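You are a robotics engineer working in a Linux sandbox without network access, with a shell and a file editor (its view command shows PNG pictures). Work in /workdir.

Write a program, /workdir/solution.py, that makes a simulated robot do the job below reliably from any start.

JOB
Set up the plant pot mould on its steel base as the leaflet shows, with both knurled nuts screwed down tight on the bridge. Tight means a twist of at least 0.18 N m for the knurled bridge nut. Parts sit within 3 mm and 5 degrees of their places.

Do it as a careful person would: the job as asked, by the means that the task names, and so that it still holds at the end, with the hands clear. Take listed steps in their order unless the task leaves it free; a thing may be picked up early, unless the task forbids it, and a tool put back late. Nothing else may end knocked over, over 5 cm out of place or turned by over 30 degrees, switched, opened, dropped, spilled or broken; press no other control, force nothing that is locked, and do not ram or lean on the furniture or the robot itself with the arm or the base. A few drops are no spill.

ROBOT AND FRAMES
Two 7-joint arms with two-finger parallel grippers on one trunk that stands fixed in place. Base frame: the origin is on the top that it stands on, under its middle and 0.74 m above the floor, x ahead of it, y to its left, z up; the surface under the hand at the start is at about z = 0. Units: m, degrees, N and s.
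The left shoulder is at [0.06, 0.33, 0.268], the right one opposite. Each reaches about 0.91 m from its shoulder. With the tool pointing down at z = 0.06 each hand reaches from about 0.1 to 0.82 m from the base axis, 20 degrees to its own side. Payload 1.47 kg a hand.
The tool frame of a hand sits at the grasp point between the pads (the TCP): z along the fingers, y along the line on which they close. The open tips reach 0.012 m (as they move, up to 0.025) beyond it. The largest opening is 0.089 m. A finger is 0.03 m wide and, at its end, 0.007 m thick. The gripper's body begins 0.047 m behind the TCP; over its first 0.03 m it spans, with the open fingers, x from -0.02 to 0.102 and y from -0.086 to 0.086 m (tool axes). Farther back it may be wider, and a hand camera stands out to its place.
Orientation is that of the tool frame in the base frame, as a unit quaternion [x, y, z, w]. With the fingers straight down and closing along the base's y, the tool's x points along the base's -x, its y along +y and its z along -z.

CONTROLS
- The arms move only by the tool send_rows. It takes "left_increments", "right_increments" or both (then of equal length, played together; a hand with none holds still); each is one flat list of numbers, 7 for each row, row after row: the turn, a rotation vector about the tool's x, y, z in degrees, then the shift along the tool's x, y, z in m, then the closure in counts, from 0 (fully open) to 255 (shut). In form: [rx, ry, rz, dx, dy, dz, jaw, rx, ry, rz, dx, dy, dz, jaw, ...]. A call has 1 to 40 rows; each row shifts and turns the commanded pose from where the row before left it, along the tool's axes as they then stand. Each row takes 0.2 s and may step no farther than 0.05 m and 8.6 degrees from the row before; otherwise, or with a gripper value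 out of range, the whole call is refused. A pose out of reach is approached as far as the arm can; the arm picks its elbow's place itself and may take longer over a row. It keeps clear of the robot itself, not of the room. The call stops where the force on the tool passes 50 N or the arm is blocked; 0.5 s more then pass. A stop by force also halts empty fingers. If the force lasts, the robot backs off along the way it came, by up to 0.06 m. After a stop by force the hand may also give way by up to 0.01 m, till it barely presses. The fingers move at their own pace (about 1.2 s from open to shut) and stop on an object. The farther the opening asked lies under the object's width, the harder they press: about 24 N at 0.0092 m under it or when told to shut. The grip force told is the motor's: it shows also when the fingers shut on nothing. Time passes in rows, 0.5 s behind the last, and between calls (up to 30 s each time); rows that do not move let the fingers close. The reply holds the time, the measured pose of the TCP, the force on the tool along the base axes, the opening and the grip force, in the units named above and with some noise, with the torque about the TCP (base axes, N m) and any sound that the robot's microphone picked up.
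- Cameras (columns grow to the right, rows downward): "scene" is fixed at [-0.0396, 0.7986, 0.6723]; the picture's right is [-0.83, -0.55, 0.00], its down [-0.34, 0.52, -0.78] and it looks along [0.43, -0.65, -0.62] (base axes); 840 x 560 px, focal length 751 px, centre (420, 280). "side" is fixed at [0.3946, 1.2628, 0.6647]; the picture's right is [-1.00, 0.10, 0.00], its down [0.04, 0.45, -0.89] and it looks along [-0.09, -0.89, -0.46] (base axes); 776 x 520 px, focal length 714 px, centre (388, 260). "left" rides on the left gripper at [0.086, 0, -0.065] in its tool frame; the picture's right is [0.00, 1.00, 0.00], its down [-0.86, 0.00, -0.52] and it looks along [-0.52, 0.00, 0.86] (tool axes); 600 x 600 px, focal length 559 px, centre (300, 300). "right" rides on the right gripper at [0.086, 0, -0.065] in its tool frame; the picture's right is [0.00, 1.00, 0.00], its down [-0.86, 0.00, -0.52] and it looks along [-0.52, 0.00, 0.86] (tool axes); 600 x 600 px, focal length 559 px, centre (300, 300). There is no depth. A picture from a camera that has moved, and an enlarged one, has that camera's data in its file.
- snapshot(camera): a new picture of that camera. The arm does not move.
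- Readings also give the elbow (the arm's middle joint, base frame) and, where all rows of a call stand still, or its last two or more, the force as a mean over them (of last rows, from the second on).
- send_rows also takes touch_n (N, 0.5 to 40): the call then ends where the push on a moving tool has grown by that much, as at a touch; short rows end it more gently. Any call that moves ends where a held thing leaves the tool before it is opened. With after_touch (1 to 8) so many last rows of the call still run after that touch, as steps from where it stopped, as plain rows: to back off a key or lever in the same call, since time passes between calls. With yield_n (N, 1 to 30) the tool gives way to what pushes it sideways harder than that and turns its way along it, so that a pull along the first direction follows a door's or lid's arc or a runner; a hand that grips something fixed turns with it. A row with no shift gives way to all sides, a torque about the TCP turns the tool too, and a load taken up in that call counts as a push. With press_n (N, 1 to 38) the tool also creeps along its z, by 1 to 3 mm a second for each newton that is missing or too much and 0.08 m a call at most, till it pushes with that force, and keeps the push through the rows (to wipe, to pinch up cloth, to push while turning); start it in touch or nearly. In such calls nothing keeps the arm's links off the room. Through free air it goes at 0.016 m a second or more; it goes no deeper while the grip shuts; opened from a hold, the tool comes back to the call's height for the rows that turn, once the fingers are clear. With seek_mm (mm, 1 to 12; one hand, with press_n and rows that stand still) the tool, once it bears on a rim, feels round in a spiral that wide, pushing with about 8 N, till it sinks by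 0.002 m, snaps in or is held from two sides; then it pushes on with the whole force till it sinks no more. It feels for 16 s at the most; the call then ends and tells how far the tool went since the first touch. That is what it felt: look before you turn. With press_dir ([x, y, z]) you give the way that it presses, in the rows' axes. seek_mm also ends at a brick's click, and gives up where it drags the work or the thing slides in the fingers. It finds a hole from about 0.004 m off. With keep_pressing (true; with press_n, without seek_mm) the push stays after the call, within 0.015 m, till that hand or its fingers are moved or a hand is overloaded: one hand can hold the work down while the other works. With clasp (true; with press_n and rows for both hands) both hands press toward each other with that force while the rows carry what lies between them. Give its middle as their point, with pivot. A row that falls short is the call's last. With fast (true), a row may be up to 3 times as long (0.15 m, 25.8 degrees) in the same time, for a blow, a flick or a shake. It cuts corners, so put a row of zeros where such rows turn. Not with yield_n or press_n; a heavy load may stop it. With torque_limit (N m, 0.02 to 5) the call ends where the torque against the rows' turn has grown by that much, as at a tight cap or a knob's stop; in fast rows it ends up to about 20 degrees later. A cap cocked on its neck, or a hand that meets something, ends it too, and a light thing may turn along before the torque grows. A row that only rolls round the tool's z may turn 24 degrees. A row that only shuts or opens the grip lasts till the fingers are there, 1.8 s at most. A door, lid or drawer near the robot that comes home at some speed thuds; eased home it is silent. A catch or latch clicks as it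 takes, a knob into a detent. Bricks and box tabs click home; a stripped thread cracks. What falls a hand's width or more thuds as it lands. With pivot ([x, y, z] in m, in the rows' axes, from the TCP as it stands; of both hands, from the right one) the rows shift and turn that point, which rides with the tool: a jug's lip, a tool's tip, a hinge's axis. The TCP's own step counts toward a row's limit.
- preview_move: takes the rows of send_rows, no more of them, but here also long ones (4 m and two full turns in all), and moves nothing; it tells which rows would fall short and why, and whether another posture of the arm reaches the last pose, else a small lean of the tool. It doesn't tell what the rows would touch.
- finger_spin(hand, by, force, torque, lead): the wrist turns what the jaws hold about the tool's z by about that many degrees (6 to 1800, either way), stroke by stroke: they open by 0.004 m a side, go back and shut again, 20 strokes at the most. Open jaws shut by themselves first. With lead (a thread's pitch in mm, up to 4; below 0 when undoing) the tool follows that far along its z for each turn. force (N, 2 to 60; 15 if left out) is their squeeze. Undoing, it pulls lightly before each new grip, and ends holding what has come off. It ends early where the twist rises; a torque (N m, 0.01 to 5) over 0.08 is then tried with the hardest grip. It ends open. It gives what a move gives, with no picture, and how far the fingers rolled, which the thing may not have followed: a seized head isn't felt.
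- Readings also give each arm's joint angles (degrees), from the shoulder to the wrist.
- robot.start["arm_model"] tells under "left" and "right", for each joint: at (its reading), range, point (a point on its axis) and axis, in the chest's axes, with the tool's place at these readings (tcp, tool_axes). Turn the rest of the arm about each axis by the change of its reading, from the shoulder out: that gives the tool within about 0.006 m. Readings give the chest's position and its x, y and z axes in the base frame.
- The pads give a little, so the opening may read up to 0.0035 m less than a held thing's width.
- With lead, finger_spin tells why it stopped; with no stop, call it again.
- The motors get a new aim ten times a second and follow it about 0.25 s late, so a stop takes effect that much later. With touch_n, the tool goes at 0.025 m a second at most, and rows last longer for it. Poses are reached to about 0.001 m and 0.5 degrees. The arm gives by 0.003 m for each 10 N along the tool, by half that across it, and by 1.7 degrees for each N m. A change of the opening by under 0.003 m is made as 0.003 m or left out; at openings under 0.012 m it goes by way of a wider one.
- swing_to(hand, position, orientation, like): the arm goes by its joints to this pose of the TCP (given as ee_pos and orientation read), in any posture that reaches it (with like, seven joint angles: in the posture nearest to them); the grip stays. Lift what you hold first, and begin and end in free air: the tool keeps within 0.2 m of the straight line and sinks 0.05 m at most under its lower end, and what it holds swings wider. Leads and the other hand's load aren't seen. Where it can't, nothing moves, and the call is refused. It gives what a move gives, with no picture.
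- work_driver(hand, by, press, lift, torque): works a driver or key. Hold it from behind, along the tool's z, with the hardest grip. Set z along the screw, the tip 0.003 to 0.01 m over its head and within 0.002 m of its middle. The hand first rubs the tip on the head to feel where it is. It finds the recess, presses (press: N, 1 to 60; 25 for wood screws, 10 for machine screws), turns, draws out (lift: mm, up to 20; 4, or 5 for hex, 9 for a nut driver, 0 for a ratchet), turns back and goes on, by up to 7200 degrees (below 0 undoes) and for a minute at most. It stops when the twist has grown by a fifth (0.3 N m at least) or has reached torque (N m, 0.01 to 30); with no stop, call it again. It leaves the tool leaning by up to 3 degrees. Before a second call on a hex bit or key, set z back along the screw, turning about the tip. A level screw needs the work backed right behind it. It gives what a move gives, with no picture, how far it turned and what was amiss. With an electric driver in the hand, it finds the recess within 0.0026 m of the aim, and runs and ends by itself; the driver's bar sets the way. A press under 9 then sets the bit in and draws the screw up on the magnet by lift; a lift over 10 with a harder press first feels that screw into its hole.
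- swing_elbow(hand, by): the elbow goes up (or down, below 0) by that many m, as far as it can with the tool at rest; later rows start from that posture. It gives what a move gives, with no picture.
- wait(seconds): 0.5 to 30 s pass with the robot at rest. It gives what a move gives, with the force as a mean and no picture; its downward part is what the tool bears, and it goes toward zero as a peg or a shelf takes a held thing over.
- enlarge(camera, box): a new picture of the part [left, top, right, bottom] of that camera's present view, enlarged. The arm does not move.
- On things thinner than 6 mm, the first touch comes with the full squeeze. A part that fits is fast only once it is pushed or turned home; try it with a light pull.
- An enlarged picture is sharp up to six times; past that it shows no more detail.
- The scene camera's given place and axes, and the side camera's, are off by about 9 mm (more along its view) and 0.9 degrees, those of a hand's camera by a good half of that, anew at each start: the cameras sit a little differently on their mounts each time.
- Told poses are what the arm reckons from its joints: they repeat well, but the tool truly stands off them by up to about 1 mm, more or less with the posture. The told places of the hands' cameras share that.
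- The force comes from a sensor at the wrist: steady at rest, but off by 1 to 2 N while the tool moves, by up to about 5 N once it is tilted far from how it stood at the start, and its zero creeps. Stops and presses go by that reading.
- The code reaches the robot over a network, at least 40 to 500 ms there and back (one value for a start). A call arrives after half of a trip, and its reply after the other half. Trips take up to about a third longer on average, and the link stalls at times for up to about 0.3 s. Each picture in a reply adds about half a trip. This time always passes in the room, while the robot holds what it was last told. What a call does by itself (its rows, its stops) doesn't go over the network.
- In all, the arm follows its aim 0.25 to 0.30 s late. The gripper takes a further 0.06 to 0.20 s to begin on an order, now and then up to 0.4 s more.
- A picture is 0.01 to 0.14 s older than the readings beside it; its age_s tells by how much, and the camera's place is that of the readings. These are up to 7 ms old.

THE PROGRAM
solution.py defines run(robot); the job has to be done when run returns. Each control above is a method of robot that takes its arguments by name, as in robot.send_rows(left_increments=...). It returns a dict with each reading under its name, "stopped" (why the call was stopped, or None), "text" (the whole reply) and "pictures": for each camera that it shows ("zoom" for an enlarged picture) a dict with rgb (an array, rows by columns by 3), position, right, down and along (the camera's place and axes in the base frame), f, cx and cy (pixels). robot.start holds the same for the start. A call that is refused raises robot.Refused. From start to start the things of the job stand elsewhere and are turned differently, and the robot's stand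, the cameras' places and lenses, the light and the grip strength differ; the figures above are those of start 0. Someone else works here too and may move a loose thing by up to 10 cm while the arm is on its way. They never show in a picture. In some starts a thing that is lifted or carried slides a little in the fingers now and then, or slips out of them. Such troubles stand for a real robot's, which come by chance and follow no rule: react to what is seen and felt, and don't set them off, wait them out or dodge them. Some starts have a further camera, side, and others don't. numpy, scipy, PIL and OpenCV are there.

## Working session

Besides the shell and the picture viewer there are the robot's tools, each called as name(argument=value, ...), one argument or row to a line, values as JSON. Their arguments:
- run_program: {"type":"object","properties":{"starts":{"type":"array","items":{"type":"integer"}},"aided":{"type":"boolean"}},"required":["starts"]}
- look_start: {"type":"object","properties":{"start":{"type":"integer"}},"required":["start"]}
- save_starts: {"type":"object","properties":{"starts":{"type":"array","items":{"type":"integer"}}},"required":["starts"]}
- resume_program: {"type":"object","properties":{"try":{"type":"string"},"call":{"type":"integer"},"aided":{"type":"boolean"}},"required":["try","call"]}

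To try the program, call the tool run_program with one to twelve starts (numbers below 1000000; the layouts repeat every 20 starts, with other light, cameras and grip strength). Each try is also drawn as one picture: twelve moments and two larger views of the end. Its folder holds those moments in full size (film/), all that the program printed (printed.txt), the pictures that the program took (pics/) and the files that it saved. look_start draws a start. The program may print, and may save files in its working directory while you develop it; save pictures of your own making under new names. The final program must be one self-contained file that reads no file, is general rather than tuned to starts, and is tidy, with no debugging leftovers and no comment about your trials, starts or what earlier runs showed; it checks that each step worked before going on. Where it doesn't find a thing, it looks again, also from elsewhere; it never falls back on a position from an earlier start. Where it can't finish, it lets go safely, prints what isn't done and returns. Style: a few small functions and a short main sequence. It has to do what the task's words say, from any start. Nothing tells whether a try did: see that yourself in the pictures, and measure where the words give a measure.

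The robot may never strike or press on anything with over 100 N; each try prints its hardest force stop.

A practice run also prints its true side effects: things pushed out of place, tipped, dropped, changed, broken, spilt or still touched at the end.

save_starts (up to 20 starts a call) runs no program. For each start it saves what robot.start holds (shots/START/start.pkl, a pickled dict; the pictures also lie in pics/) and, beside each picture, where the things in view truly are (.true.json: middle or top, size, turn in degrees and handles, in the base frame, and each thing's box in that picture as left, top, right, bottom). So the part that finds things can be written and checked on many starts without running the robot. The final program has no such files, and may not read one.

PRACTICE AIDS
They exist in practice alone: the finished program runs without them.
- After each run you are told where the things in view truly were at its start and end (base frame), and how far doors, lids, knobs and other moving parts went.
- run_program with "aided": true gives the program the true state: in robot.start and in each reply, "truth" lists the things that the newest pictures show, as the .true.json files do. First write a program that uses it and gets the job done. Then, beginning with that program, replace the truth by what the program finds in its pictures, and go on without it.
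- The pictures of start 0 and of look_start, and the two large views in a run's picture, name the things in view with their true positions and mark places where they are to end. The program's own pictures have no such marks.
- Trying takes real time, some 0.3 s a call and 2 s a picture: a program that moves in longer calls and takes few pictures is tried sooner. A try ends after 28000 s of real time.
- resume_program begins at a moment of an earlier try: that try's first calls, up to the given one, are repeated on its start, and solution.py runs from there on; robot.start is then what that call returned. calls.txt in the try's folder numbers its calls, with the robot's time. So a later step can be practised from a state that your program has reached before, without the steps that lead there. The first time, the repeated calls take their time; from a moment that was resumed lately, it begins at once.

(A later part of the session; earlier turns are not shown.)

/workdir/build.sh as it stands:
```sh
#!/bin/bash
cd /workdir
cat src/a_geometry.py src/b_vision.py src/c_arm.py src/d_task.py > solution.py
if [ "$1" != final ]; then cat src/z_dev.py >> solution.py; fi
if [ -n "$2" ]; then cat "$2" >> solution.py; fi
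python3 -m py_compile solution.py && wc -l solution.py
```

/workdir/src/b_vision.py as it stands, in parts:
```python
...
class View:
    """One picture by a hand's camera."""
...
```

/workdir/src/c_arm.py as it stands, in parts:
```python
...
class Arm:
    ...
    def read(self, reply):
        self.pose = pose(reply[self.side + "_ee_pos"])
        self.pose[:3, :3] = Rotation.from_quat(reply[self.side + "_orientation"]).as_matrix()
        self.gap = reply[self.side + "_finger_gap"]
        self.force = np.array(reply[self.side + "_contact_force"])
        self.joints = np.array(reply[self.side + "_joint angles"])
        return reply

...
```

run_program(
  starts=[3,19],
)

```text
start 3: the program crashed; ended at 7 s after 3 calls; force stops 0; side effects: none; picture: runs/011_start3/film.png
truly, at the start (base frame, m): steel mould base middle [0.255, 0.102, 0.063], turned 25.0 degrees; silicone mould half middle [0.279, 0.306, 0.037], turned -70.0 degrees; silicone mould half middle [0.279, -0.074, 0.037], turned 75.0 degrees; clamping collar middle [0.409, 0.427, 0.017], turned -153.0 degrees; pot core middle [0.39, -0.226, 0.05], turned 16.0 degrees; core bridge middle [0.429, 0.116, 0.025], turned -90.0 degrees; knurled bridge nut middle [0.457, -0.08, 0.016], turned 149.0 degrees; knurled bridge nut middle [0.319, -0.146, 0.016], turned 58.0 degrees; pot mould work board middle [0.339, 0.116, 0.01], turned -90.0 degrees; pot mould leaflet middle [0.624, 0.116, 0.133], turned -90.0 degrees
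truly, at the end (base frame, m): steel mould base middle [0.255, 0.102, 0.063], turned 25.0 degrees; silicone mould half middle [0.279, 0.306, 0.037], turned -70.0 degrees; silicone mould half middle [0.279, -0.074, 0.037], turned 75.0 degrees; clamping collar middle [0.409, 0.427, 0.017], turned -153.0 degrees; pot core middle [0.39, -0.226, 0.05], turned 16.0 degrees; core bridge middle [0.429, 0.116, 0.025], turned -90.0 degrees; knurled bridge nut middle [0.457, -0.08, 0.016], turned 149.0 degrees; knurled bridge nut middle [0.319, -0.146, 0.016], turned 58.0 degrees; pot mould leaflet middle [0.624, 0.116, 0.133], turned -90.0 degrees
Traceback (most recent call last):
  File "solution.py", line 856, in run
    bench.calibrate(arm)
    ~~~~~~~~~~~~~~~^^^^^
  File "solution.py", line 677, in calibrate
    view = next(self.overview(arm))
  File "solution.py", line 643, in overview
    yield arm.look()
          ~~~~~~~~^^
  File "solution.py", line 540, in look
    return View(self.read(self.robot.snapshot(camera=self.side))["pictures"][self.side], self)
                ~~~~~~~~~^^^^^^^^^^^^^^^^^^^^^^^^^^^^^^^^^^^^^^^
  File "solution.py", line 908, in _rd
    _read(self, reply); _state["clock"] = reply["clock"]
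    ~~~~~^^^^^^^^^^^^^
  File "solution.py", line 460, in read
    self.pose = pose(reply[self.side + "_ee_pos"])
                     ~~~~~^^^^^^^^^^^^^^^^^^^^^^^
KeyError: 'left_ee_pos'

start 19: the program crashed; ended at 8 s after 3 calls; force stops 0; side effects: none; picture: runs/011_start19/film.png
truly, at the start (base frame, m): steel mould base middle [0.263, 0.12, 0.063], turned -171.0 degrees; silicone mould half middle [0.279, 0.306, 0.037], turned -70.0 degrees; silicone mould half middle [0.279, -0.074, 0.037], turned 75.0 degrees; clamping collar middle [0.378, 0.442, 0.017], turned -113.0 degrees; pot core middle [0.389, -0.232, 0.05], turned -169.0 degrees; core bridge middle [0.429, 0.116, 0.025], turned -90.0 degrees; knurled bridge nut middle [0.453, -0.031, 0.016], turned 125.0 degrees; knurled bridge nut middle [0.479, -0.16, 0.016], turned -22.0 degrees; pot mould leaflet middle [0.63, 0.102, 0.133], turned -91.0 degrees; pot mould work board middle [0.339, 0.116, 0.01], turned -90.0 degrees
truly, at the end (base frame, m): steel mould base middle [0.263, 0.12, 0.063], turned -171.0 degrees; silicone mould half middle [0.279, 0.306, 0.037], turned -70.0 degrees; silicone mould half middle [0.279, -0.074, 0.037], turned 75.0 degrees; clamping collar middle [0.378, 0.442, 0.017], turned -113.0 degrees; pot core middle [0.389, -0.232, 0.05], turned -169.0 degrees; core bridge middle [0.429, 0.116, 0.025], turned -90.0 degrees; knurled bridge nut middle [0.453, -0.031, 0.016], turned 125.0 degrees; knurled bridge nut middle [0.479, -0.16, 0.016], turned -22.0 degrees; pot mould leaflet middle [0.63, 0.102, 0.133], turned -91.0 degrees
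Traceback (most recent call last):
  File "solution.py", line 856, in run
    bench.calibrate(arm)
    ~~~~~~~~~~~~~~~^^^^^
  File "solution.py", line 677, in calibrate
    view = next(self.overview(arm))
  File "solution.py", line 643, in overview
    yield arm.look()
          ~~~~~~~~^^
  File "solution.py", line 540, in look
    return View(self.read(self.robot.snapshot(camera=self.side))["pictures"][self.side], self)
                ~~~~~~~~~^^^^^^^^^^^^^^^^^^^^^^^^^^^^^^^^^^^^^^^
  File "solution.py", line 908, in _rd
    _read(self, reply); _state["clock"] = reply["clock"]
    ~~~~~^^^^^^^^^^^^^
  File "solution.py", line 460, in read
    self.pose = pose(reply[self.side + "_ee_pos"])
                     ~~~~~^^^^^^^^^^^^^^^^^^^^^^^
KeyError: 'left_ee_pos'
```

```bash
cd /workdir && python3 - <<'E'
s=open('src/c_arm.py').read()
s=s.replace('''        return View(self.read(self.robot.snapshot(camera=self.side))["pictures"][self.side], self)''','''        self.read(self.robot.wait(seconds=0.5))
        return View(self.robot.snapshot(camera=self.side)["pictures"][self.side], self)''')
open('src/c_arm.py','w').write(s)
E
./build.sh
```

```text
913 solution.py
```

run_program(
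  starts=[3,19],
)

```text
start 3: the program ran to its end; ended at 147 s after 74 calls; force stops 0; side effects: none; picture: runs/012_start3/film.png
truly, at the start (base frame, m): steel mould base middle [0.255, 0.102, 0.063], turned 25.0 degrees; silicone mould half middle [0.279, 0.306, 0.037], turned -70.0 degrees; silicone mould half middle [0.279, -0.074, 0.037], turned 75.0 degrees; clamping collar middle [0.409, 0.427, 0.017], turned -153.0 degrees; pot core middle [0.39, -0.226, 0.05], turned 16.0 degrees; core bridge middle [0.429, 0.116, 0.025], turned -90.0 degrees; knurled bridge nut middle [0.457, -0.08, 0.016], turned 149.0 degrees; knurled bridge nut middle [0.319, -0.146, 0.016], turned 58.0 degrees; pot mould work board middle [0.339, 0.116, 0.01], turned -90.0 degrees; pot mould leaflet middle [0.624, 0.116, 0.133], turned -90.0 degrees
truly, at the end (base frame, m): steel mould base middle [0.255, 0.102, 0.063], turned 25.0 degrees; silicone mould half middle [0.279, 0.306, 0.037], turned -70.0 degrees; silicone mould half middle [0.278, -0.075, 0.037], turned 75.0 degrees; clamping collar middle [0.409, 0.427, 0.017], turned -153.0 degrees; pot core middle [0.39, -0.226, 0.05], turned 16.0 degrees; core bridge middle [0.429, 0.116, 0.025], turned -90.0 degrees; knurled bridge nut middle [0.457, -0.08, 0.016], turned 149.0 degrees; knurled bridge nut middle [0.319, -0.146, 0.016], turned 58.0 degrees; pot mould work board middle [0.339, 0.116, 0.01], turned -90.0 degrees; pot mould leaflet middle [0.624, 0.116, 0.133], turned -90.0 degrees
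left mount [ 1.02  3.61  5.2   0.01 -0.56 -0.34] spread [0.86 0.14 0.99]
right mount [ 2.28  0.02 -2.46 -0.12 -0.37 -0.22] spread [0.58 0.22 1.09]
Not done: the half has slipped out of the fingers

start 19: the program ran to its end; ended at 700 s after 247 calls; force stops 0; side effects: none; picture: runs/012_start19/film.png
truly, at the start (base frame, m): steel mould base middle [0.263, 0.12, 0.063], turned -171.0 degrees; silicone mould half middle [0.279, 0.306, 0.037], turned -70.0 degrees; silicone mould half middle [0.279, -0.074, 0.037], turned 75.0 degrees; clamping collar middle [0.378, 0.442, 0.017], turned -113.0 degrees; pot core middle [0.389, -0.232, 0.05], turned -169.0 degrees; core bridge middle [0.429, 0.116, 0.025], turned -90.0 degrees; knurled bridge nut middle [0.453, -0.031, 0.016], turned 125.0 degrees; knurled bridge nut middle [0.479, -0.16, 0.016], turned -22.0 degrees; pot mould leaflet middle [0.63, 0.102, 0.133], turned -91.0 degrees; pot mould work board middle [0.339, 0.116, 0.01], turned -90.0 degrees
truly, at the end (base frame, m): steel mould base middle [0.263, 0.12, 0.063], turned -170.0 degrees; silicone mould half middle [0.26, 0.138, 0.047], turned 9.0 degrees; silicone mould half middle [0.266, 0.102, 0.047], turned -171.0 degrees; clamping collar middle [0.263, 0.12, 0.061], turned -171.0 degrees; pot core middle [0.263, 0.119, 0.072], turned -160.0 degrees; core bridge middle [0.263, 0.119, 0.103], turned 10.0 degrees; knurled bridge nut middle [0.189, 0.107, 0.116], turned -101.0 degrees; knurled bridge nut middle [0.337, 0.132, 0.116], turned 82.0 degrees; pot mould work board middle [0.339, 0.116, 0.01], turned -90.0 degrees; pot mould leaflet middle [0.63, 0.102, 0.133], turned -91.0 degrees
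left mount [-1.04  0.91 -7.51  0.31 -0.4  -0.24] spread [0.53 0.43 0.47]
right mount [-2.92  0.36 -1.78 -0.63 -0.   -0.01] spread [0.22 0.25 1.31]
half in [ 0.   0.5 -1.5  0.3 -0.   0.1] [-0.1 -0.1  0.5]
half sits [-0.1  0.4 -1.5  0.1  0.   0.2]
half in [ 0.  -0.2 -1.8 -0.2 -0.1 -0.1] [-0.8 -2.1  4.1]
half sits [ 0.1  0.3 -2.2  0.4 -0.1 -0.1]
collar in [ 0.2 -0.1  1.9 -0.1 -0.3 -0. ] [-0.2  0.1  0.7]
collar sits [-0.4  0.   0.7  0.1 -0.3  0. ]
core in [ 0.3  0.3  0.7 -0.1 -0.3  0.1] [0.9 0.1 0.2]
core sits [ 0.8  0.1  1.5 -0.4  0.3  0. ]
bridge in [-0.4  0.1 -0.1  0.2  0.2 -0.3] [-0.2  0.2  0.4]
bridge sits [-0.6  0.6 -0.6 -0.1  0.  -0.1]
nut in [-0.1  0.1 -1.2  0.1  0.2 -0.2] [ 0.3 -0.5  0.3]
['fingers rolled: 1140.0', 'strokes: 7'] [0.19 0.11 0.14]
['fingers rolled: 642.0', 'strokes: 6', 'stopped: the twist at the wrist rose to the torque asked for'] [0.19 0.11 0.14]
nut sits [-0.1 -0.3 -0.2  0.  -0.  -0. ]
nut in [ 0.7  0.9  3.2  0.1  0.3 -0.2] [-1.1  1.2 -0.8]
['fingers rolled: 1160.0', 'strokes: 7'] [0.34 0.13 0.14]
['fingers rolled: 642.0', 'strokes: 6', 'stopped: the twist at the wrist rose to the torque asked for'] [0.34 0.13 0.14]
nut sits [ 1.3  3.3 -0.1 -0.  -0.   0. ]
```

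```bash
cd /workdir && ls && cat build.sh && cat src/a_geometry.py
```

```text
__pycache__
build.sh
dev
pics
runs
shots
solution.py
src
start0
#!/bin/bash
cd /workdir
cat src/a_geometry.py src/b_vision.py src/c_arm.py src/d_task.py > solution.py
if [ "$1" != final ]; then cat src/z_dev.py >> solution.py; fi
if [ -n "$2" ]; then cat "$2" >> solution.py; fi
python3 -m py_compile solution.py && wc -l solution.py
"""Set up the plant pot mould: halves, collar, core and bridge onto the base, then both nuts tight.

Each part is found by fitting its known outline to the hand cameras' pictures. Poses are 4 x 4
matrices in metres; the outlines of the parts are written in millimetres.
"""
import functools
import itertools

import cv2
import numpy as np
from numpy.linalg import inv, norm
from scipy.spatial import ConvexHull
from scipy.spatial.transform import Rotation

MM = 0.001


class Trouble(Exception):
    """A step did not work out."""


# ---------------------------------------------------------------- poses

def pose(place=(0, 0, 0), turn=(0, 0, 0)):
    T = np.eye(4)
    T[:3, :3] = cv2.Rodrigues(np.radians(np.array(turn, float)))[0]
    T[:3, 3] = place
    return T


def spin(degrees):
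    return pose(turn=(0, 0, degrees))


def rise(height):
    return pose((0, 0, height))


def apply(T, points):
    return np.asarray(points) @ T[:3, :3].T + T[:3, 3]


def turn_of(T):
    return Rotation.from_matrix(T[:3, :3]).as_rotvec(degrees=True)


def tilt_of(T):
    return np.degrees(np.arccos(np.clip(T[2, 2], -1, 1)))


def at_height(T, z):
    return rise(z - T[2, 3]) @ T


def upright(T):
    return pose(T[:3, 3]) @ spin(np.degrees(np.arctan2(T[1, 0] - T[0, 1], T[0, 0] + T[1, 1])))


def distance(A, B):
    return norm(A[:3, 3] - B[:3, 3])


DOWN = pose(turn=(0, 180, 0))


# ---------------------------------------------------------------- shapes

def rect(x0, x1, y0, y1, z):
    return [(x0, y0, z), (x1, y0, z), (x1, y1, z), (x0, y1, z)]


def circle(x, z, r, n=16):
    a = np.arange(n) * 2 * np.pi / n
    return np.c_[x + r * np.cos(a), r * np.sin(a), np.full(n, z)]


class Shape:
    """Convex solids, which hide and obstruct, and the edges that show in a picture."""

    def __init__(self):
        self.solids, self.cones = [], []
        self.corners, self.points, self.tangents = np.zeros((3, 0, 3))

    def solid(self, *outlines):
        corners = np.vstack(outlines) * MM
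        self.solids.append(np.unique(ConvexHull(corners).equations.round(6), axis=0))
        self.corners = np.r_[self.corners, corners]
        return self

    def box(self, x0, x1, y0, y1, z0, z1):
        return self.solid(rect(x0, x1, y0, y1, z0), rect(x0, x1, y0, y1, z1))

    def cone(self, x, z0, r0, z1, r1):
        self.cones.append(np.array([x, z0, r0, z1, r1]) * MM)
        return self.solid(circle(x, z0, r0), circle(x, z1, r1))

    def line(self, corners, closed=True, spacing=4):
        corners = np.array(corners, float)
        for a, b in list(zip(corners, np.roll(corners, -1, 0)))[:None if closed else -1]:
            n = max(2, round(norm(b - a) / spacing))
            self._add(a + np.outer((np.arange(n) + 1) / (n + 1), b - a), np.tile((b - a) / norm(b - a), (n, 1)))

    def ring(self, x, z, r, n=12):
        self._add(circle(x, z, r, n), np.roll(circle(0, 0, 1, n), -n // 4, 0))

    def _add(self, points, tangents):
        self.points, self.tangents = np.r_[self.points, points * MM], np.r_[self.tangents, tangents]

    def edges(self, eye):
        """The edge points that can be seen from eye, with the round parts' flanks, and their directions."""
        points, tangents = [self.points], [self.tangents]
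        for x, z0, r0, z1, r1 in self.cones:
            away = eye[:2] - (x, 0)
            spread = np.arccos(np.clip((r0 + (r1 - r0) * (eye[2] - z0) / (z1 - z0)) / norm(away), -1, 1))
            steps = np.linspace(0.15, 0.85, max(2, round((z1 - z0) / 0.003)))[:, None]
            for a in np.arctan2(away[1], away[0]) + np.array([spread, -spread]) if spread > 0.3 else ():
                low, high = (np.array([x + r * np.cos(a), r * np.sin(a), z]) for r, z in ((r0, z0), (r1, z1)))
                points.append(low + steps * (high - low))
                tangents.append(np.tile((high - low) / norm(high - low), (len(steps), 1)))
        points, tangents = np.vstack(points), np.vstack(tangents)
        seen = ~self.hides(points, eye, -0.3 * MM)
        return points[seen], tangents[seen]

    def hides(self, points, eye, margin):
        """Which of the points lie behind a solid."""
        hidden = np.zeros(len(points), bool)
        for planes in self.solids:
            rate = (eye - points) @ planes[:, :3].T + 1e-12
            t = (margin - points @ planes[:, :3].T - planes[:, 3]) / rate
            hidden |= np.where(rate < 0, t, 0).max(1).clip(0) < np.where(rate > 0, t, 1).min(1).clip(None, 1)
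        return hidden

    def gaps(self, points):
        """How far at least each point is from the solids; below zero inside."""
        return np.min([(points @ planes[:, :3].T + planes[:, 3]).max(1) for planes in self.solids], axis=0)

    def cover(self, other, T):
        """Take on the solids of another shape, which stands at T in this one's frame."""
        self.solids += [planes @ inv(T) for planes in other.solids]
        self.corners = np.r_[self.corners, apply(T, other.corners)]

    def filling(self, spacing):
        """A grid of points inside the solids."""
        low, high = self.corners.min(0), self.corners.max(0)
        axes = [np.linspace(a + MM, b - MM, max(3, round((b - a) / spacing) + 1)) for a, b in zip(low, high)]
        grid = np.array(list(itertools.product(*axes)))
        return grid[self.gaps(grid) < 0]


def base_shape():
    s = Shape().box(-100, 100, -52, 52, 0, 10).cone(0, 10, 5, 20, 5).cone(0, 20.5, 3, 29, 3)
    s.line(rect(-100, 100, -52, 52, 13.9), spacing=6)
    s.line(rect(-100, 100, -52, 52, 0.3), spacing=10)
    s.line(rect(-34.6, 34.6, -38.6, 38.6, 14), spacing=6)
    s.line(rect(-32.6, 32.6, -36.6, 36.6, 12), spacing=8)
    for k in (1, -1):
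        s.solid(rect(k * 34.6, k * 100, -52, 52, 14), rect(k * 32.6, k * 100, -52, 52, 12),
                rect(k * 32.6, k * 100, -52, 52, 0))
        s.solid(rect(-100, 100, k * 38.6, k * 52, 14), rect(-100, 100, k * 36.6, k * 52, 12),
                rect(-100, 100, k * 36.6, k * 52, 0))
        s.cone(k * 75, 14, 7, 87.3, 7).cone(k * 75, 88, 4, 106.5, 4)
        s.ring(k * 75, 14, 7)
        s.ring(k * 75, 87.3, 7)
        s.ring(k * 75, 108, 3)
    return s


def half_shape():
    def outline(x, y, z):
        return [(x, 0, z), (x, y, z), (-x, y, z), (-x, 0, z)]
    s = Shape().box(-32, 32, 23, 36, 0, 32).solid(rect(-29, 29, 23, 33, 32), rect(-29, 29, 23, 33, 54),
                                                  rect(-27, 27, 23, 31, 56))
    s.box(-32, 32, 0, 36, 0, 11)
    s.line([(6, 0, 0)] + outline(32, 36, 0) + [(-6, 0, 0)], closed=False)
    s.line(outline(32, 36, 32), closed=False)
    s.line(outline(29, 33, 54), closed=False)
    s.line([(x, y, 56) for x, y in ((-27, 0), (-22.7, 0), (-16, 16), (0, 22.7), (16, 16), (22.7, 0), (27, 0))], closed=False)
    for k in (1, -1):
        s.box(k * 22.7, k * 32, 0, 36, 0, 32)
        s.solid(rect(k * 22.7, k * 29, 0, 33, 32), rect(k * 22.7, k * 29, 0, 33, 54), rect(k * 22.7, k * 27, 0, 31, 56))
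        for y in (0, 1):
            s.line([(k * 32, 36 * y, 0), (k * 32, 36 * y, 32)], closed=False)
            s.line([(k * 29, 33 * y, 32), (k * 29, 33 * y, 54)], closed=False)
    return s


def collar_shape():
    s = Shape()
    for x, y, z in ((37, 41, 0.3), (37, 41, 15.7), (29.4, 33.4, 1.5), (29.4, 33.4, 14.5), (30.8, 34.8, 16)):
        s.line(rect(-x, x, -y, y, z))
    for k in (1, -1):
        s.solid(rect(k * 29.4, k * 37, -41, 41, 1.5), rect(k * 29.4, k * 37, -41, 41, 14.5),
                rect(k * 30.8, k * 37, -41, 41, 0), rect(k * 30.8, k * 37, -41, 41, 16))
        s.solid(rect(-37, 37, k * 33.4, k * 41, 1.5), rect(-37, 37, k * 33.4, k * 41, 14.5),
                rect(-37, 37, k * 34.8, k * 41, 0), rect(-37, 37, k * 34.8, k * 41, 16))
        s.box(k * 37, k * 58, -10, 10, 1, 15)
        for z in (1, 15):
            s.line([(k * 37, 10, z), (k * 58, 10, z), (k * 58, -10, z), (k * 37, -10, z)], closed=False)
    return s


def core_shape():
    s = Shape().cone(0, 0, 14, 45, 18).cone(0, 45, 8, 65, 8).cone(0, 66, 4, 80.7, 4)
    for z, r, n in ((0, 14, 24), (45, 18, 32), (45, 8, 12), (65, 8, 16), (80.7, 4, 8), (82, 2.7, 8)):
        s.ring(0, z, r, n)
    return s


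def bridge_shape():
    s = Shape().box(-92, 92, -12, 12, 0, 11.3)
    for z in (0.5, 11.3):
        s.line(rect(-92, 92, -12, 12, z), spacing=5)
    for x in (-75, 0, 75):
        s.ring(x, 12, 6.6)
    return s


def nut_shape():
    s = Shape().cone(0, 0.7, 13.8, 13.3, 13.8)
    for z, r, n in ((0.7, 13.8, 32), (13.3, 13.7, 32), (14, 4.6, 16)):
        s.ring(0, z, r, n)
    return s


def board_shape():
    """The board's top, with the bridge's two rests and the room that the leaflet behind it may take."""
    s = Shape().box(65, 115, 45, 55, 0, 10).box(65, 115, -55, -45, 0, 10)
    s.solid(rect(180, 210, -300, 400, -9), rect(375, 405, -300, 400, 260))
    s.line(rect(-170, 170, -400, 400, 0), spacing=15)
    return s


def tip_reach(gap):
    """How far the fingertips stand beyond the TCP at this opening."""
    return np.sqrt(0.055 ** 2 - (gap / 2 - 0.0095) ** 2) - 0.0305


def fingers_shape(gap):
    s, g, tip = Shape(), gap / MM / 2, tip_reach(gap) / MM
    for k in (1, -1):
        s.box(-15, 15, k * g, k * (g + 7), tip - 41, tip).box(-8, 8, k * g, k * (g + 14), tip - 41, tip - 8)
        s.box(-14, 14, k * g, k * (g + 17), tip - 60, tip - 35)
        s.solid(rect(-7, 7, k * g, k * (g + 17), tip - 38), rect(-7, 7, k * g, k * (g + 52), tip - 66),
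                rect(-7, 7, k * g, k * (g + 45), tip - 90))
    return s


@functools.cache
def hand_shape(gap):
    """The fingers, the gripper's body and its camera."""
    s = fingers_shape(gap).box(-24, 24, -54, 54, -80, -47).box(-56, 32, -54, 54, -200, -80)
    return s.box(30, 110, -13, 13, -110, -62)
```

```bash
cd /workdir && cat src/b_vision.py src/c_arm.py
```

```text
# ---------------------------------------------------------------- seeing

class View:
    """One picture by a hand's camera."""

    def __init__(self, picture, arm):
        self.arm, self.tool, self.fingers = arm, arm.pose, fingers_shape(arm.gap)
        self.told = pose(picture["position"])
        self.told[:3, :3] = Rotation.from_matrix(np.c_[picture["right"], picture["down"], picture["along"]]).as_matrix()
        self.focus, self.centre = picture["f"], np.array([picture["cx"], picture["cy"]]) - 0.5
        smooth = cv2.GaussianBlur(picture["rgb"].astype(np.float32), (0, 0), 1.0)
        self.colours = smooth / np.median(smooth[:400], axis=(0, 1))
        self.image = self.colours @ np.float32([[0.3, 0.4, 0.3], [1.5, -1.5, 0], [0, -1.5, 1.5]]).T    # shade and hue
        self.maps = {}

    @property
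    def camera(self):
        return self.told @ self.arm.mount

    def pixels(self, points):
        seen = apply(inv(self.camera), points)
        return seen[..., :2] / seen[..., 2:].clip(0.01) * self.focus + self.centre

    def scale(self, T):
        """Pixels to the metre at T."""
        return self.focus / distance(self.camera, T)

    def shows(self, points):
        """Which of the points lie in the picture and not behind the fingers."""
        to_tool = inv(self.tool)
        behind = self.fingers.hides(apply(to_tool, points), apply(to_tool, self.camera[:3, 3]), MM)
        return (abs(self.pixels(points) - self.centre) < self.centre - 6).all(1) & ~behind

    def outline(self, shape, T, others=None):
        """Edge points of a shape at T and the edges' normals in the picture; given the other things, only those seen."""
        eye = self.camera[:3, 3]
        points, tangents = shape.edges(apply(inv(T), eye))
        points, tangents = apply(T, points), tangents @ T[:3, :3].T
        if others is not None:
            seen = self.shows(points)
            for other in others:
                seen &= ~other.shape.hides(apply(inv(other.pose), points), apply(inv(other.pose), eye), -0.3 * MM)
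            points, tangents = points[seen], tangents[seen]
        along = self.pixels(points + tangents * MM) - self.pixels(points)
        return points, along[:, ::-1] * (1, -1) / (norm(along, axis=1, keepdims=True) + 1e-9)

    def ridges(self, spread):
        """For eight directions, how surely an edge across that direction lies within spread pixels."""
        if spread not in self.maps:
            dx, dy = (cv2.Sobel(self.image, -1, *order, scale=1 / 8) for order in ((1, 0), (0, 1)))
            slopes = np.array([norm(dx * np.cos(a) + dy * np.sin(a), axis=2) for a in np.arange(8) * np.pi / 8])
            soft = np.array([cv2.blur(slope, (9, 9)) for slope in slopes])
            strength = (slopes - np.maximum(2 * np.roll(slopes, 4, 0), soft) - 0.002).clip(0)
            disc = cv2.getStructuringElement(cv2.MORPH_ELLIPSE, (2 * spread + 1,) * 2)
            self.maps[spread] = np.array([cv2.blur(cv2.dilate(s / (s + 0.006), disc), (spread + 1 | 1,) * 2)
                                          for s in strength.astype(np.float32)])
        return self.maps[spread]

    def tint(self, colour):
        """How well each pixel suits a colour."""
        if colour not in self.maps:
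            r, g, b = np.moveaxis(np.log((self.colours + 0.2) / 1.2), 2, 0)
            grey = 0.22 - np.maximum(abs(r - g), abs(b - g))
            suits = {"pink": np.minimum(r - g - 0.2, b - g + 0.08), "blue": b - r - 0.25,
                     "brass": np.minimum(r - b - 0.3, g - b - 0.15), "dark": np.minimum(grey, -0.15 - g),
                     "white": np.minimum(grey, g + 0.05), "any": np.ones_like(g)}[colour]
            self.maps[colour] = (0.5 + suits / 0.1).clip(0, 1)
        return self.maps[colour]

    def near(self, colour, points):
        """Which of the points have the colour around them in the picture."""
        size = round(0.07 * self.scale(pose(points.mean(0))))
        around = cv2.blur(self.tint(colour).astype(np.float32), (size, size))
        return cv2.remap(around, self.pixels(points)[None].astype(np.float32), None, cv2.INTER_NEAREST)[0] > 0.05

    def rate(self, thing, T, shifts, spread, others=None):
        """How well the thing, at T moved by each of the shifts, explains the picture: from 0 to 1."""
        def mean_of(maps, layers, points, unseen):
            u, v = np.moveaxis(self.pixels(points + shifts[:, None]).round().astype(int), 2, 0)
            inside = (np.minimum(u, v) >= 0) & (u < maps.shape[2]) & (v < maps.shape[1])
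            return np.where(inside, maps[layers, v * inside, u * inside], unseen).sum(1) / (len(points) + 1)
        points, normals = self.outline(thing.shape, T, others)
        some = slice(None, None, len(points) // 90 + 1)
        layers = np.round(np.arctan2(normals[some, 1], normals[some, 0]) * 8 / np.pi).astype(int) % 8
        rating = mean_of(self.ridges(max(1, round(spread * self.scale(T)))), layers, points[some], 0.2)
        if others is None:
            rating *= mean_of(self.tint(thing.colour)[None], 0, apply(T, thing.body), 0.5)
        return rating

    def colour_share(self, thing, T, others):
        """How much of what should be seen of a thing at T has its colour."""
        points, eye = apply(T, thing.body), self.camera[:3, 3]
        seen = self.shows(points)
        for other in others:
            seen &= ~other.shape.hides(apply(inv(other.pose), points), apply(inv(other.pose), eye), 0)
        u, v = self.pixels(points[seen]).astype(int).T
        return min(1, (self.tint(thing.colour)[v, u].sum() + 1) / (0.6 * len(u) + 1))

    def offsets(self, points, normals, reach):
        """How many pixels along its normal the likeliest edge lies from each point, and how strong it is."""
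        steps = np.arange(-reach - 4.5, reach + 4.6, 0.5)
        across = self.pixels(points)[:, None] + steps[:, None] * normals[:, None]
        along = normals[:, None, ::-1] * (1, -1)
        profile = np.mean([cv2.remap(self.image, (across + k * along).astype(np.float32), None, cv2.INTER_CUBIC,
                                     borderMode=cv2.BORDER_REPLICATE) for k in (-3, -1.5, 0, 1.5, 3)], axis=0)
        slope = norm(profile[:, 2:] - profile[:, :-2], axis=2)
        a, b, c, steps = slope[:, 6:-8], slope[:, 7:-7], slope[:, 8:-6], steps[8:-8]
        sharp = ((b > a) & (b >= c)) * (b - np.minimum(slope[:, :-14], slope[:, 14:])).clip(0)
        best = np.arange(len(points)), (sharp / (sharp + 0.05) * np.exp(-(steps / reach) ** 2)).argmax(1)
        a, b, c, sharp = a[best], b[best], c[best], sharp[best]
        return steps[best[1]] + 0.25 * (a - c) / np.minimum(a - 2 * b + c, -1e-9) * (sharp > 0), sharp

    def matches(self, shape, T, reach, others):
        """Seen edge points of a shape at T, each with its offset in pixels, its weight and d offset / d point."""
        points, normals = self.outline(shape, T, others)
        if not len(points):
            return points, np.zeros(0), np.zeros(0), points
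        reach = max(2.0, reach * self.scale(T))
        offsets, strength = self.offsets(points, normals, reach)
        weights = strength ** 2 / (strength ** 2 + 0.02 ** 2) / (1 + (3 * offsets / reach) ** 2) ** 2
        rates = np.transpose([((self.pixels(points + 1e-5 * e) - self.pixels(points)) * normals).sum(1) / 1e-5
                              for e in np.eye(3)])
        return points, offsets, weights, rates


def twist_rates(frame, points, rates):
    """How the points' offsets change as they shift (m) and turn (degrees) with a frame, in its own axes."""
    return np.c_[rates @ frame[:3, :3], np.radians(np.cross(points - frame[:3, 3], rates)) @ frame[:3, :3]]


def twist_of(T):
    return np.r_[T[:3, 3], turn_of(T)]


def fit(views, shape, expected, leeway, others=(), reach=2 * MM, pivot=np.eye(4)):
    """Refine a pose till the shape's edges lie on those of the views; also gives the share of them that do.

    leeway is how far it may well lie from the expected pose: three shifts (mm) and three turns of the pivot.
    """
    frame, stiffness = expected @ pivot, 1 / np.square(np.multiply(leeway, (MM, MM, MM, 1, 1, 1)))
    for reach in np.geomspace(reach, MM, 10):
        H, g, fitting = np.diag(stiffness), -stiffness * twist_of(inv(expected @ pivot) @ frame), []
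        for view in views:
            points, offsets, weights, rates = view.matches(shape, frame @ inv(pivot), reach, others)
            fitting += list(weights > 0.2)
            J = twist_rates(frame, points, rates)
            weights = weights / (2 + 0.3 * norm(rates * MM, axis=1) ** 2)      # neighbours share their errors
            H, g = H + J.T * weights @ J, g + J.T * weights @ offsets
        step = np.linalg.solve(H, g)
        frame = frame @ pose(step[:3], step[3:])
    return frame @ inv(pivot), sum(fitting) / (len(fitting) + 5)


def grid(reach, step, axes=np.eye(3)[:2]):
    """Shifts along two axes, up to reach either way."""
    ticks = [np.arange(-r, r + step / 2, step) for r in np.broadcast_to(reach, 2)]
    return np.array(list(itertools.product(*ticks))) @ axes


def best_of(views, thing, poses, shifts, step, others=None, favour=1):
    """The best rating of these poses under these shifts, and its pose."""
    ratings = np.array([sum(view.rate(thing, T, shifts, step / 2, others) for view in views) for T in poses]) * favour
    turn, shift = np.unravel_index(ratings.argmax(), ratings.shape)
    return ratings.max(), pose(shifts[shift]) @ poses[turn]


def scan(view, thing, middle, reach, step=5 * MM):
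    """Where an upright thing may stand within reach of a point: (rating, pose), the best first."""
    patches = np.ceil(np.broadcast_to(reach, 2) / 0.05).astype(int)
    shifts, found = grid(reach / patches, step), []
    for patch in np.ndindex(*patches):
        T = pose(np.array(middle) + np.r_[reach * ((2 * np.array(patch) + 1) / patches - 1), 0])
        places = apply(T, shifts + (0, 0, thing.body[:, 2].mean()))
        likely = shifts[view.shows(places) & view.near(thing.colour, places)]
        if len(likely):
            found.append(best_of([view], thing, [T @ spin(yaw) for yaw in thing.yaws], likely, step))
    return sorted(found, key=lambda f: -f[0])


def sharpen(view, thing, T, others):
    """The best pose close to T, in steps of a millimetre; its height is changed only for good reason."""
    turns = np.linspace(-0.75, 0.75, 7) * thing.yaws[1] if len(thing.yaws) > 1 else [0]
    ray = apply(T, thing.body.mean(0)) - view.camera[:3, 3]
    shifts = np.vstack([grid(6 * MM, MM) + ray / ray[2] * z * MM for z in range(-9, 10, 3)])
    return best_of([view], thing, [T @ spin(a) for a in turns], shifts, MM, others, 1 - 7 * abs(shifts[:, 2]))[1]


# ---------------------------------------------------------------- arms

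WIDEST = 0.0888         # opening of the fingers
ELBOW_ROOM = 0.135      # how far the right elbow may stand out beside its shoulder, toward the wall
TRAVEL = 0.27           # height of the TCP between places


class Arm:
    def __init__(self, robot, side):
        self.robot, self.side, self.model = robot, side, robot.start["arm_model"][side]
        self.chest = np.array(robot.start["chest position"])
        self.shoulder = self.chest + self.model["point"][0]
        self.mount = np.eye(4)          # where the camera truly sits, against its told pose
        self.closure = 0
        self.read(robot.start)
        self.aim = self.pose

    def read(self, reply):
        self.pose = pose(reply[self.side + "_ee_pos"])
        self.pose[:3, :3] = Rotation.from_quat(reply[self.side + "_orientation"]).as_matrix()
        self.gap = reply[self.side + "_finger_gap"]
        self.force = np.array(reply[self.side + "_contact_force"])
        self.joints = np.array(reply[self.side + "_joint angles"])
        return reply

    def forward(self, joints):
        """The tool's pose, and a point and the axis of each joint, at these joint angles."""
        T, points, axes = pose(self.chest), [], []
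        for point, axis, angle in zip(self.model["point"], np.array(self.model["axis"]), joints - self.model["at"]):
            points.append(apply(T, point))
            axes.append(T[:3, :3] @ axis)
            T = T @ pose(point, axis * angle) @ pose(np.negative(point))
        tool = pose(self.model["tcp"])
        tool[:3, :3] = np.transpose(self.model["tool_axes"])
        return T @ tool, np.array(points), np.array(axes)

    def radius(self, T):
        return norm(T[:2, 3] - self.shoulder[:2])

    def posture(self, T):
        """Joint angles for the tool pose T with the elbow up and tucked in; None where there are none."""
        x, y = T[:2, 3] - self.shoulder[:2]
        bearing = np.degrees(np.arctan2(y, x)) * np.sign(self.model["axis"][0][2])
        for swivel in (0, 15, 30, 45, 60):
            joints = np.array([bearing - swivel, 0, swivel, 110, 0, 70, 0.0])
            now, _, axes = self.forward(joints)
            joints[6] = turn_of(T @ inv(now)) @ axes[6]
            for _ in range(25):
                now, points, axes = self.forward(joints)
                miss = np.r_[T[:3, 3] - now[:3, 3], 0.3 * np.radians(turn_of(T @ inv(now)))]
                if norm(miss) < 0.3 * MM:
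                    break
                J = np.c_[np.cross(axes, now[:3, 3] - points), 0.3 * axes].T * (1, 1, 0, 1, 1, 1, 1)
                step = np.linalg.solve(J.T @ J + 1e-4 * np.eye(7), J.T @ miss)
                joints += np.degrees(step * min(1, 0.4 / abs(step).max()))
            joints[6] = (joints[6] + 180) % 360 - 180
            if norm(miss) >= 0.3 * MM or not 28 < joints[3] < 179.5 or abs(joints[6]) > 172:
                return None
            housing = points[3][1] - 0.113 * abs(axes[3][1]) - 0.045 * norm(axes[3][[0, 2]])
            if self.side == "left" or self.shoulder[1] - housing < ELBOW_ROOM:
                return joints
        return None

    def swing(self, T):
        joints = self.posture(T)
        if joints is None:
            raise Trouble(f"the {self.side} arm can't reach {T[:3, 3].round(3)}")
        try:
            reply = self.read(self.robot.swing_to(hand=self.side, position=T[:3, 3].tolist(), like=joints.tolist(),
                                                  orientation=Rotation.from_matrix(T[:3, :3]).as_quat().tolist()))
        except self.robot.Refused as why:
            raise Trouble(f"the {self.side} arm can't swing to {T[:3, 3].round(3)}: {why}") from None
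        self.aim = self.pose if reply["stopped"] else T
        if reply["stopped"]:
            raise Trouble(reply["stopped"])

    def send(self, rows, **options):
        return self.read(self.robot.send_rows(**{self.side + "_increments": [float(v) for v in rows]}, **options))

    def move(self, T, step=0.03, **options):
        """Go straight to T; returns why the move was stopped, or None."""
        change = inv(self.aim) @ T
        shift, turn = change[:3, 3], turn_of(change)
        n = int(np.clip(np.ceil(max(norm(shift) / step, norm(turn) / 8)), 1, 40))
        rows = [v for i in range(n) for v in (*turn / n, *apply(pose(turn=-turn * i / n), shift / n), self.closure)]
        stopped = self.send(rows, **options)["stopped"]
        if stopped and "row's line" in stopped:
            part = (inv(self.aim) @ self.pose)[:3, 3] @ shift / max(shift @ shift, 1e-12)
            self.aim = self.aim @ pose(shift * part, turn * part)
        else:
            self.aim = self.pose if stopped or distance(self.pose, T) > 4 * MM else T
        return stopped

    def set_gap(self, gap):
        self.closure = round(255 * np.clip(1 - gap / WIDEST, 0, 1))
        self.send([0] * 6 + [self.closure])

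    def look(self):
        self.read(self.robot.wait(seconds=0.5))
        return View(self.robot.snapshot(camera=self.side)["pictures"][self.side], self)

    def over(self, radius, bearing, height):
        """The tool's pose at a radius and bearing from the shoulder, with the camera on the far side."""
        return pose((*self.shoulder[:2], 0)) @ spin(bearing) @ pose((radius, 0, height)) @ spin(180) @ DOWN

    def lift(self):
        """Go straight up to where nothing is in the way."""
        if self.aim[2, 3] < TRAVEL - 0.02:
            self.move(at_height(self.aim, TRAVEL), step=0.02)

    def lower(self, T, step=0.02, touch=8):
        """Go to T by feel; returns by how much a touch kept the tool short of it."""
        return distance(self.pose, T) if self.move(T, step, touch_n=touch) else 0
```

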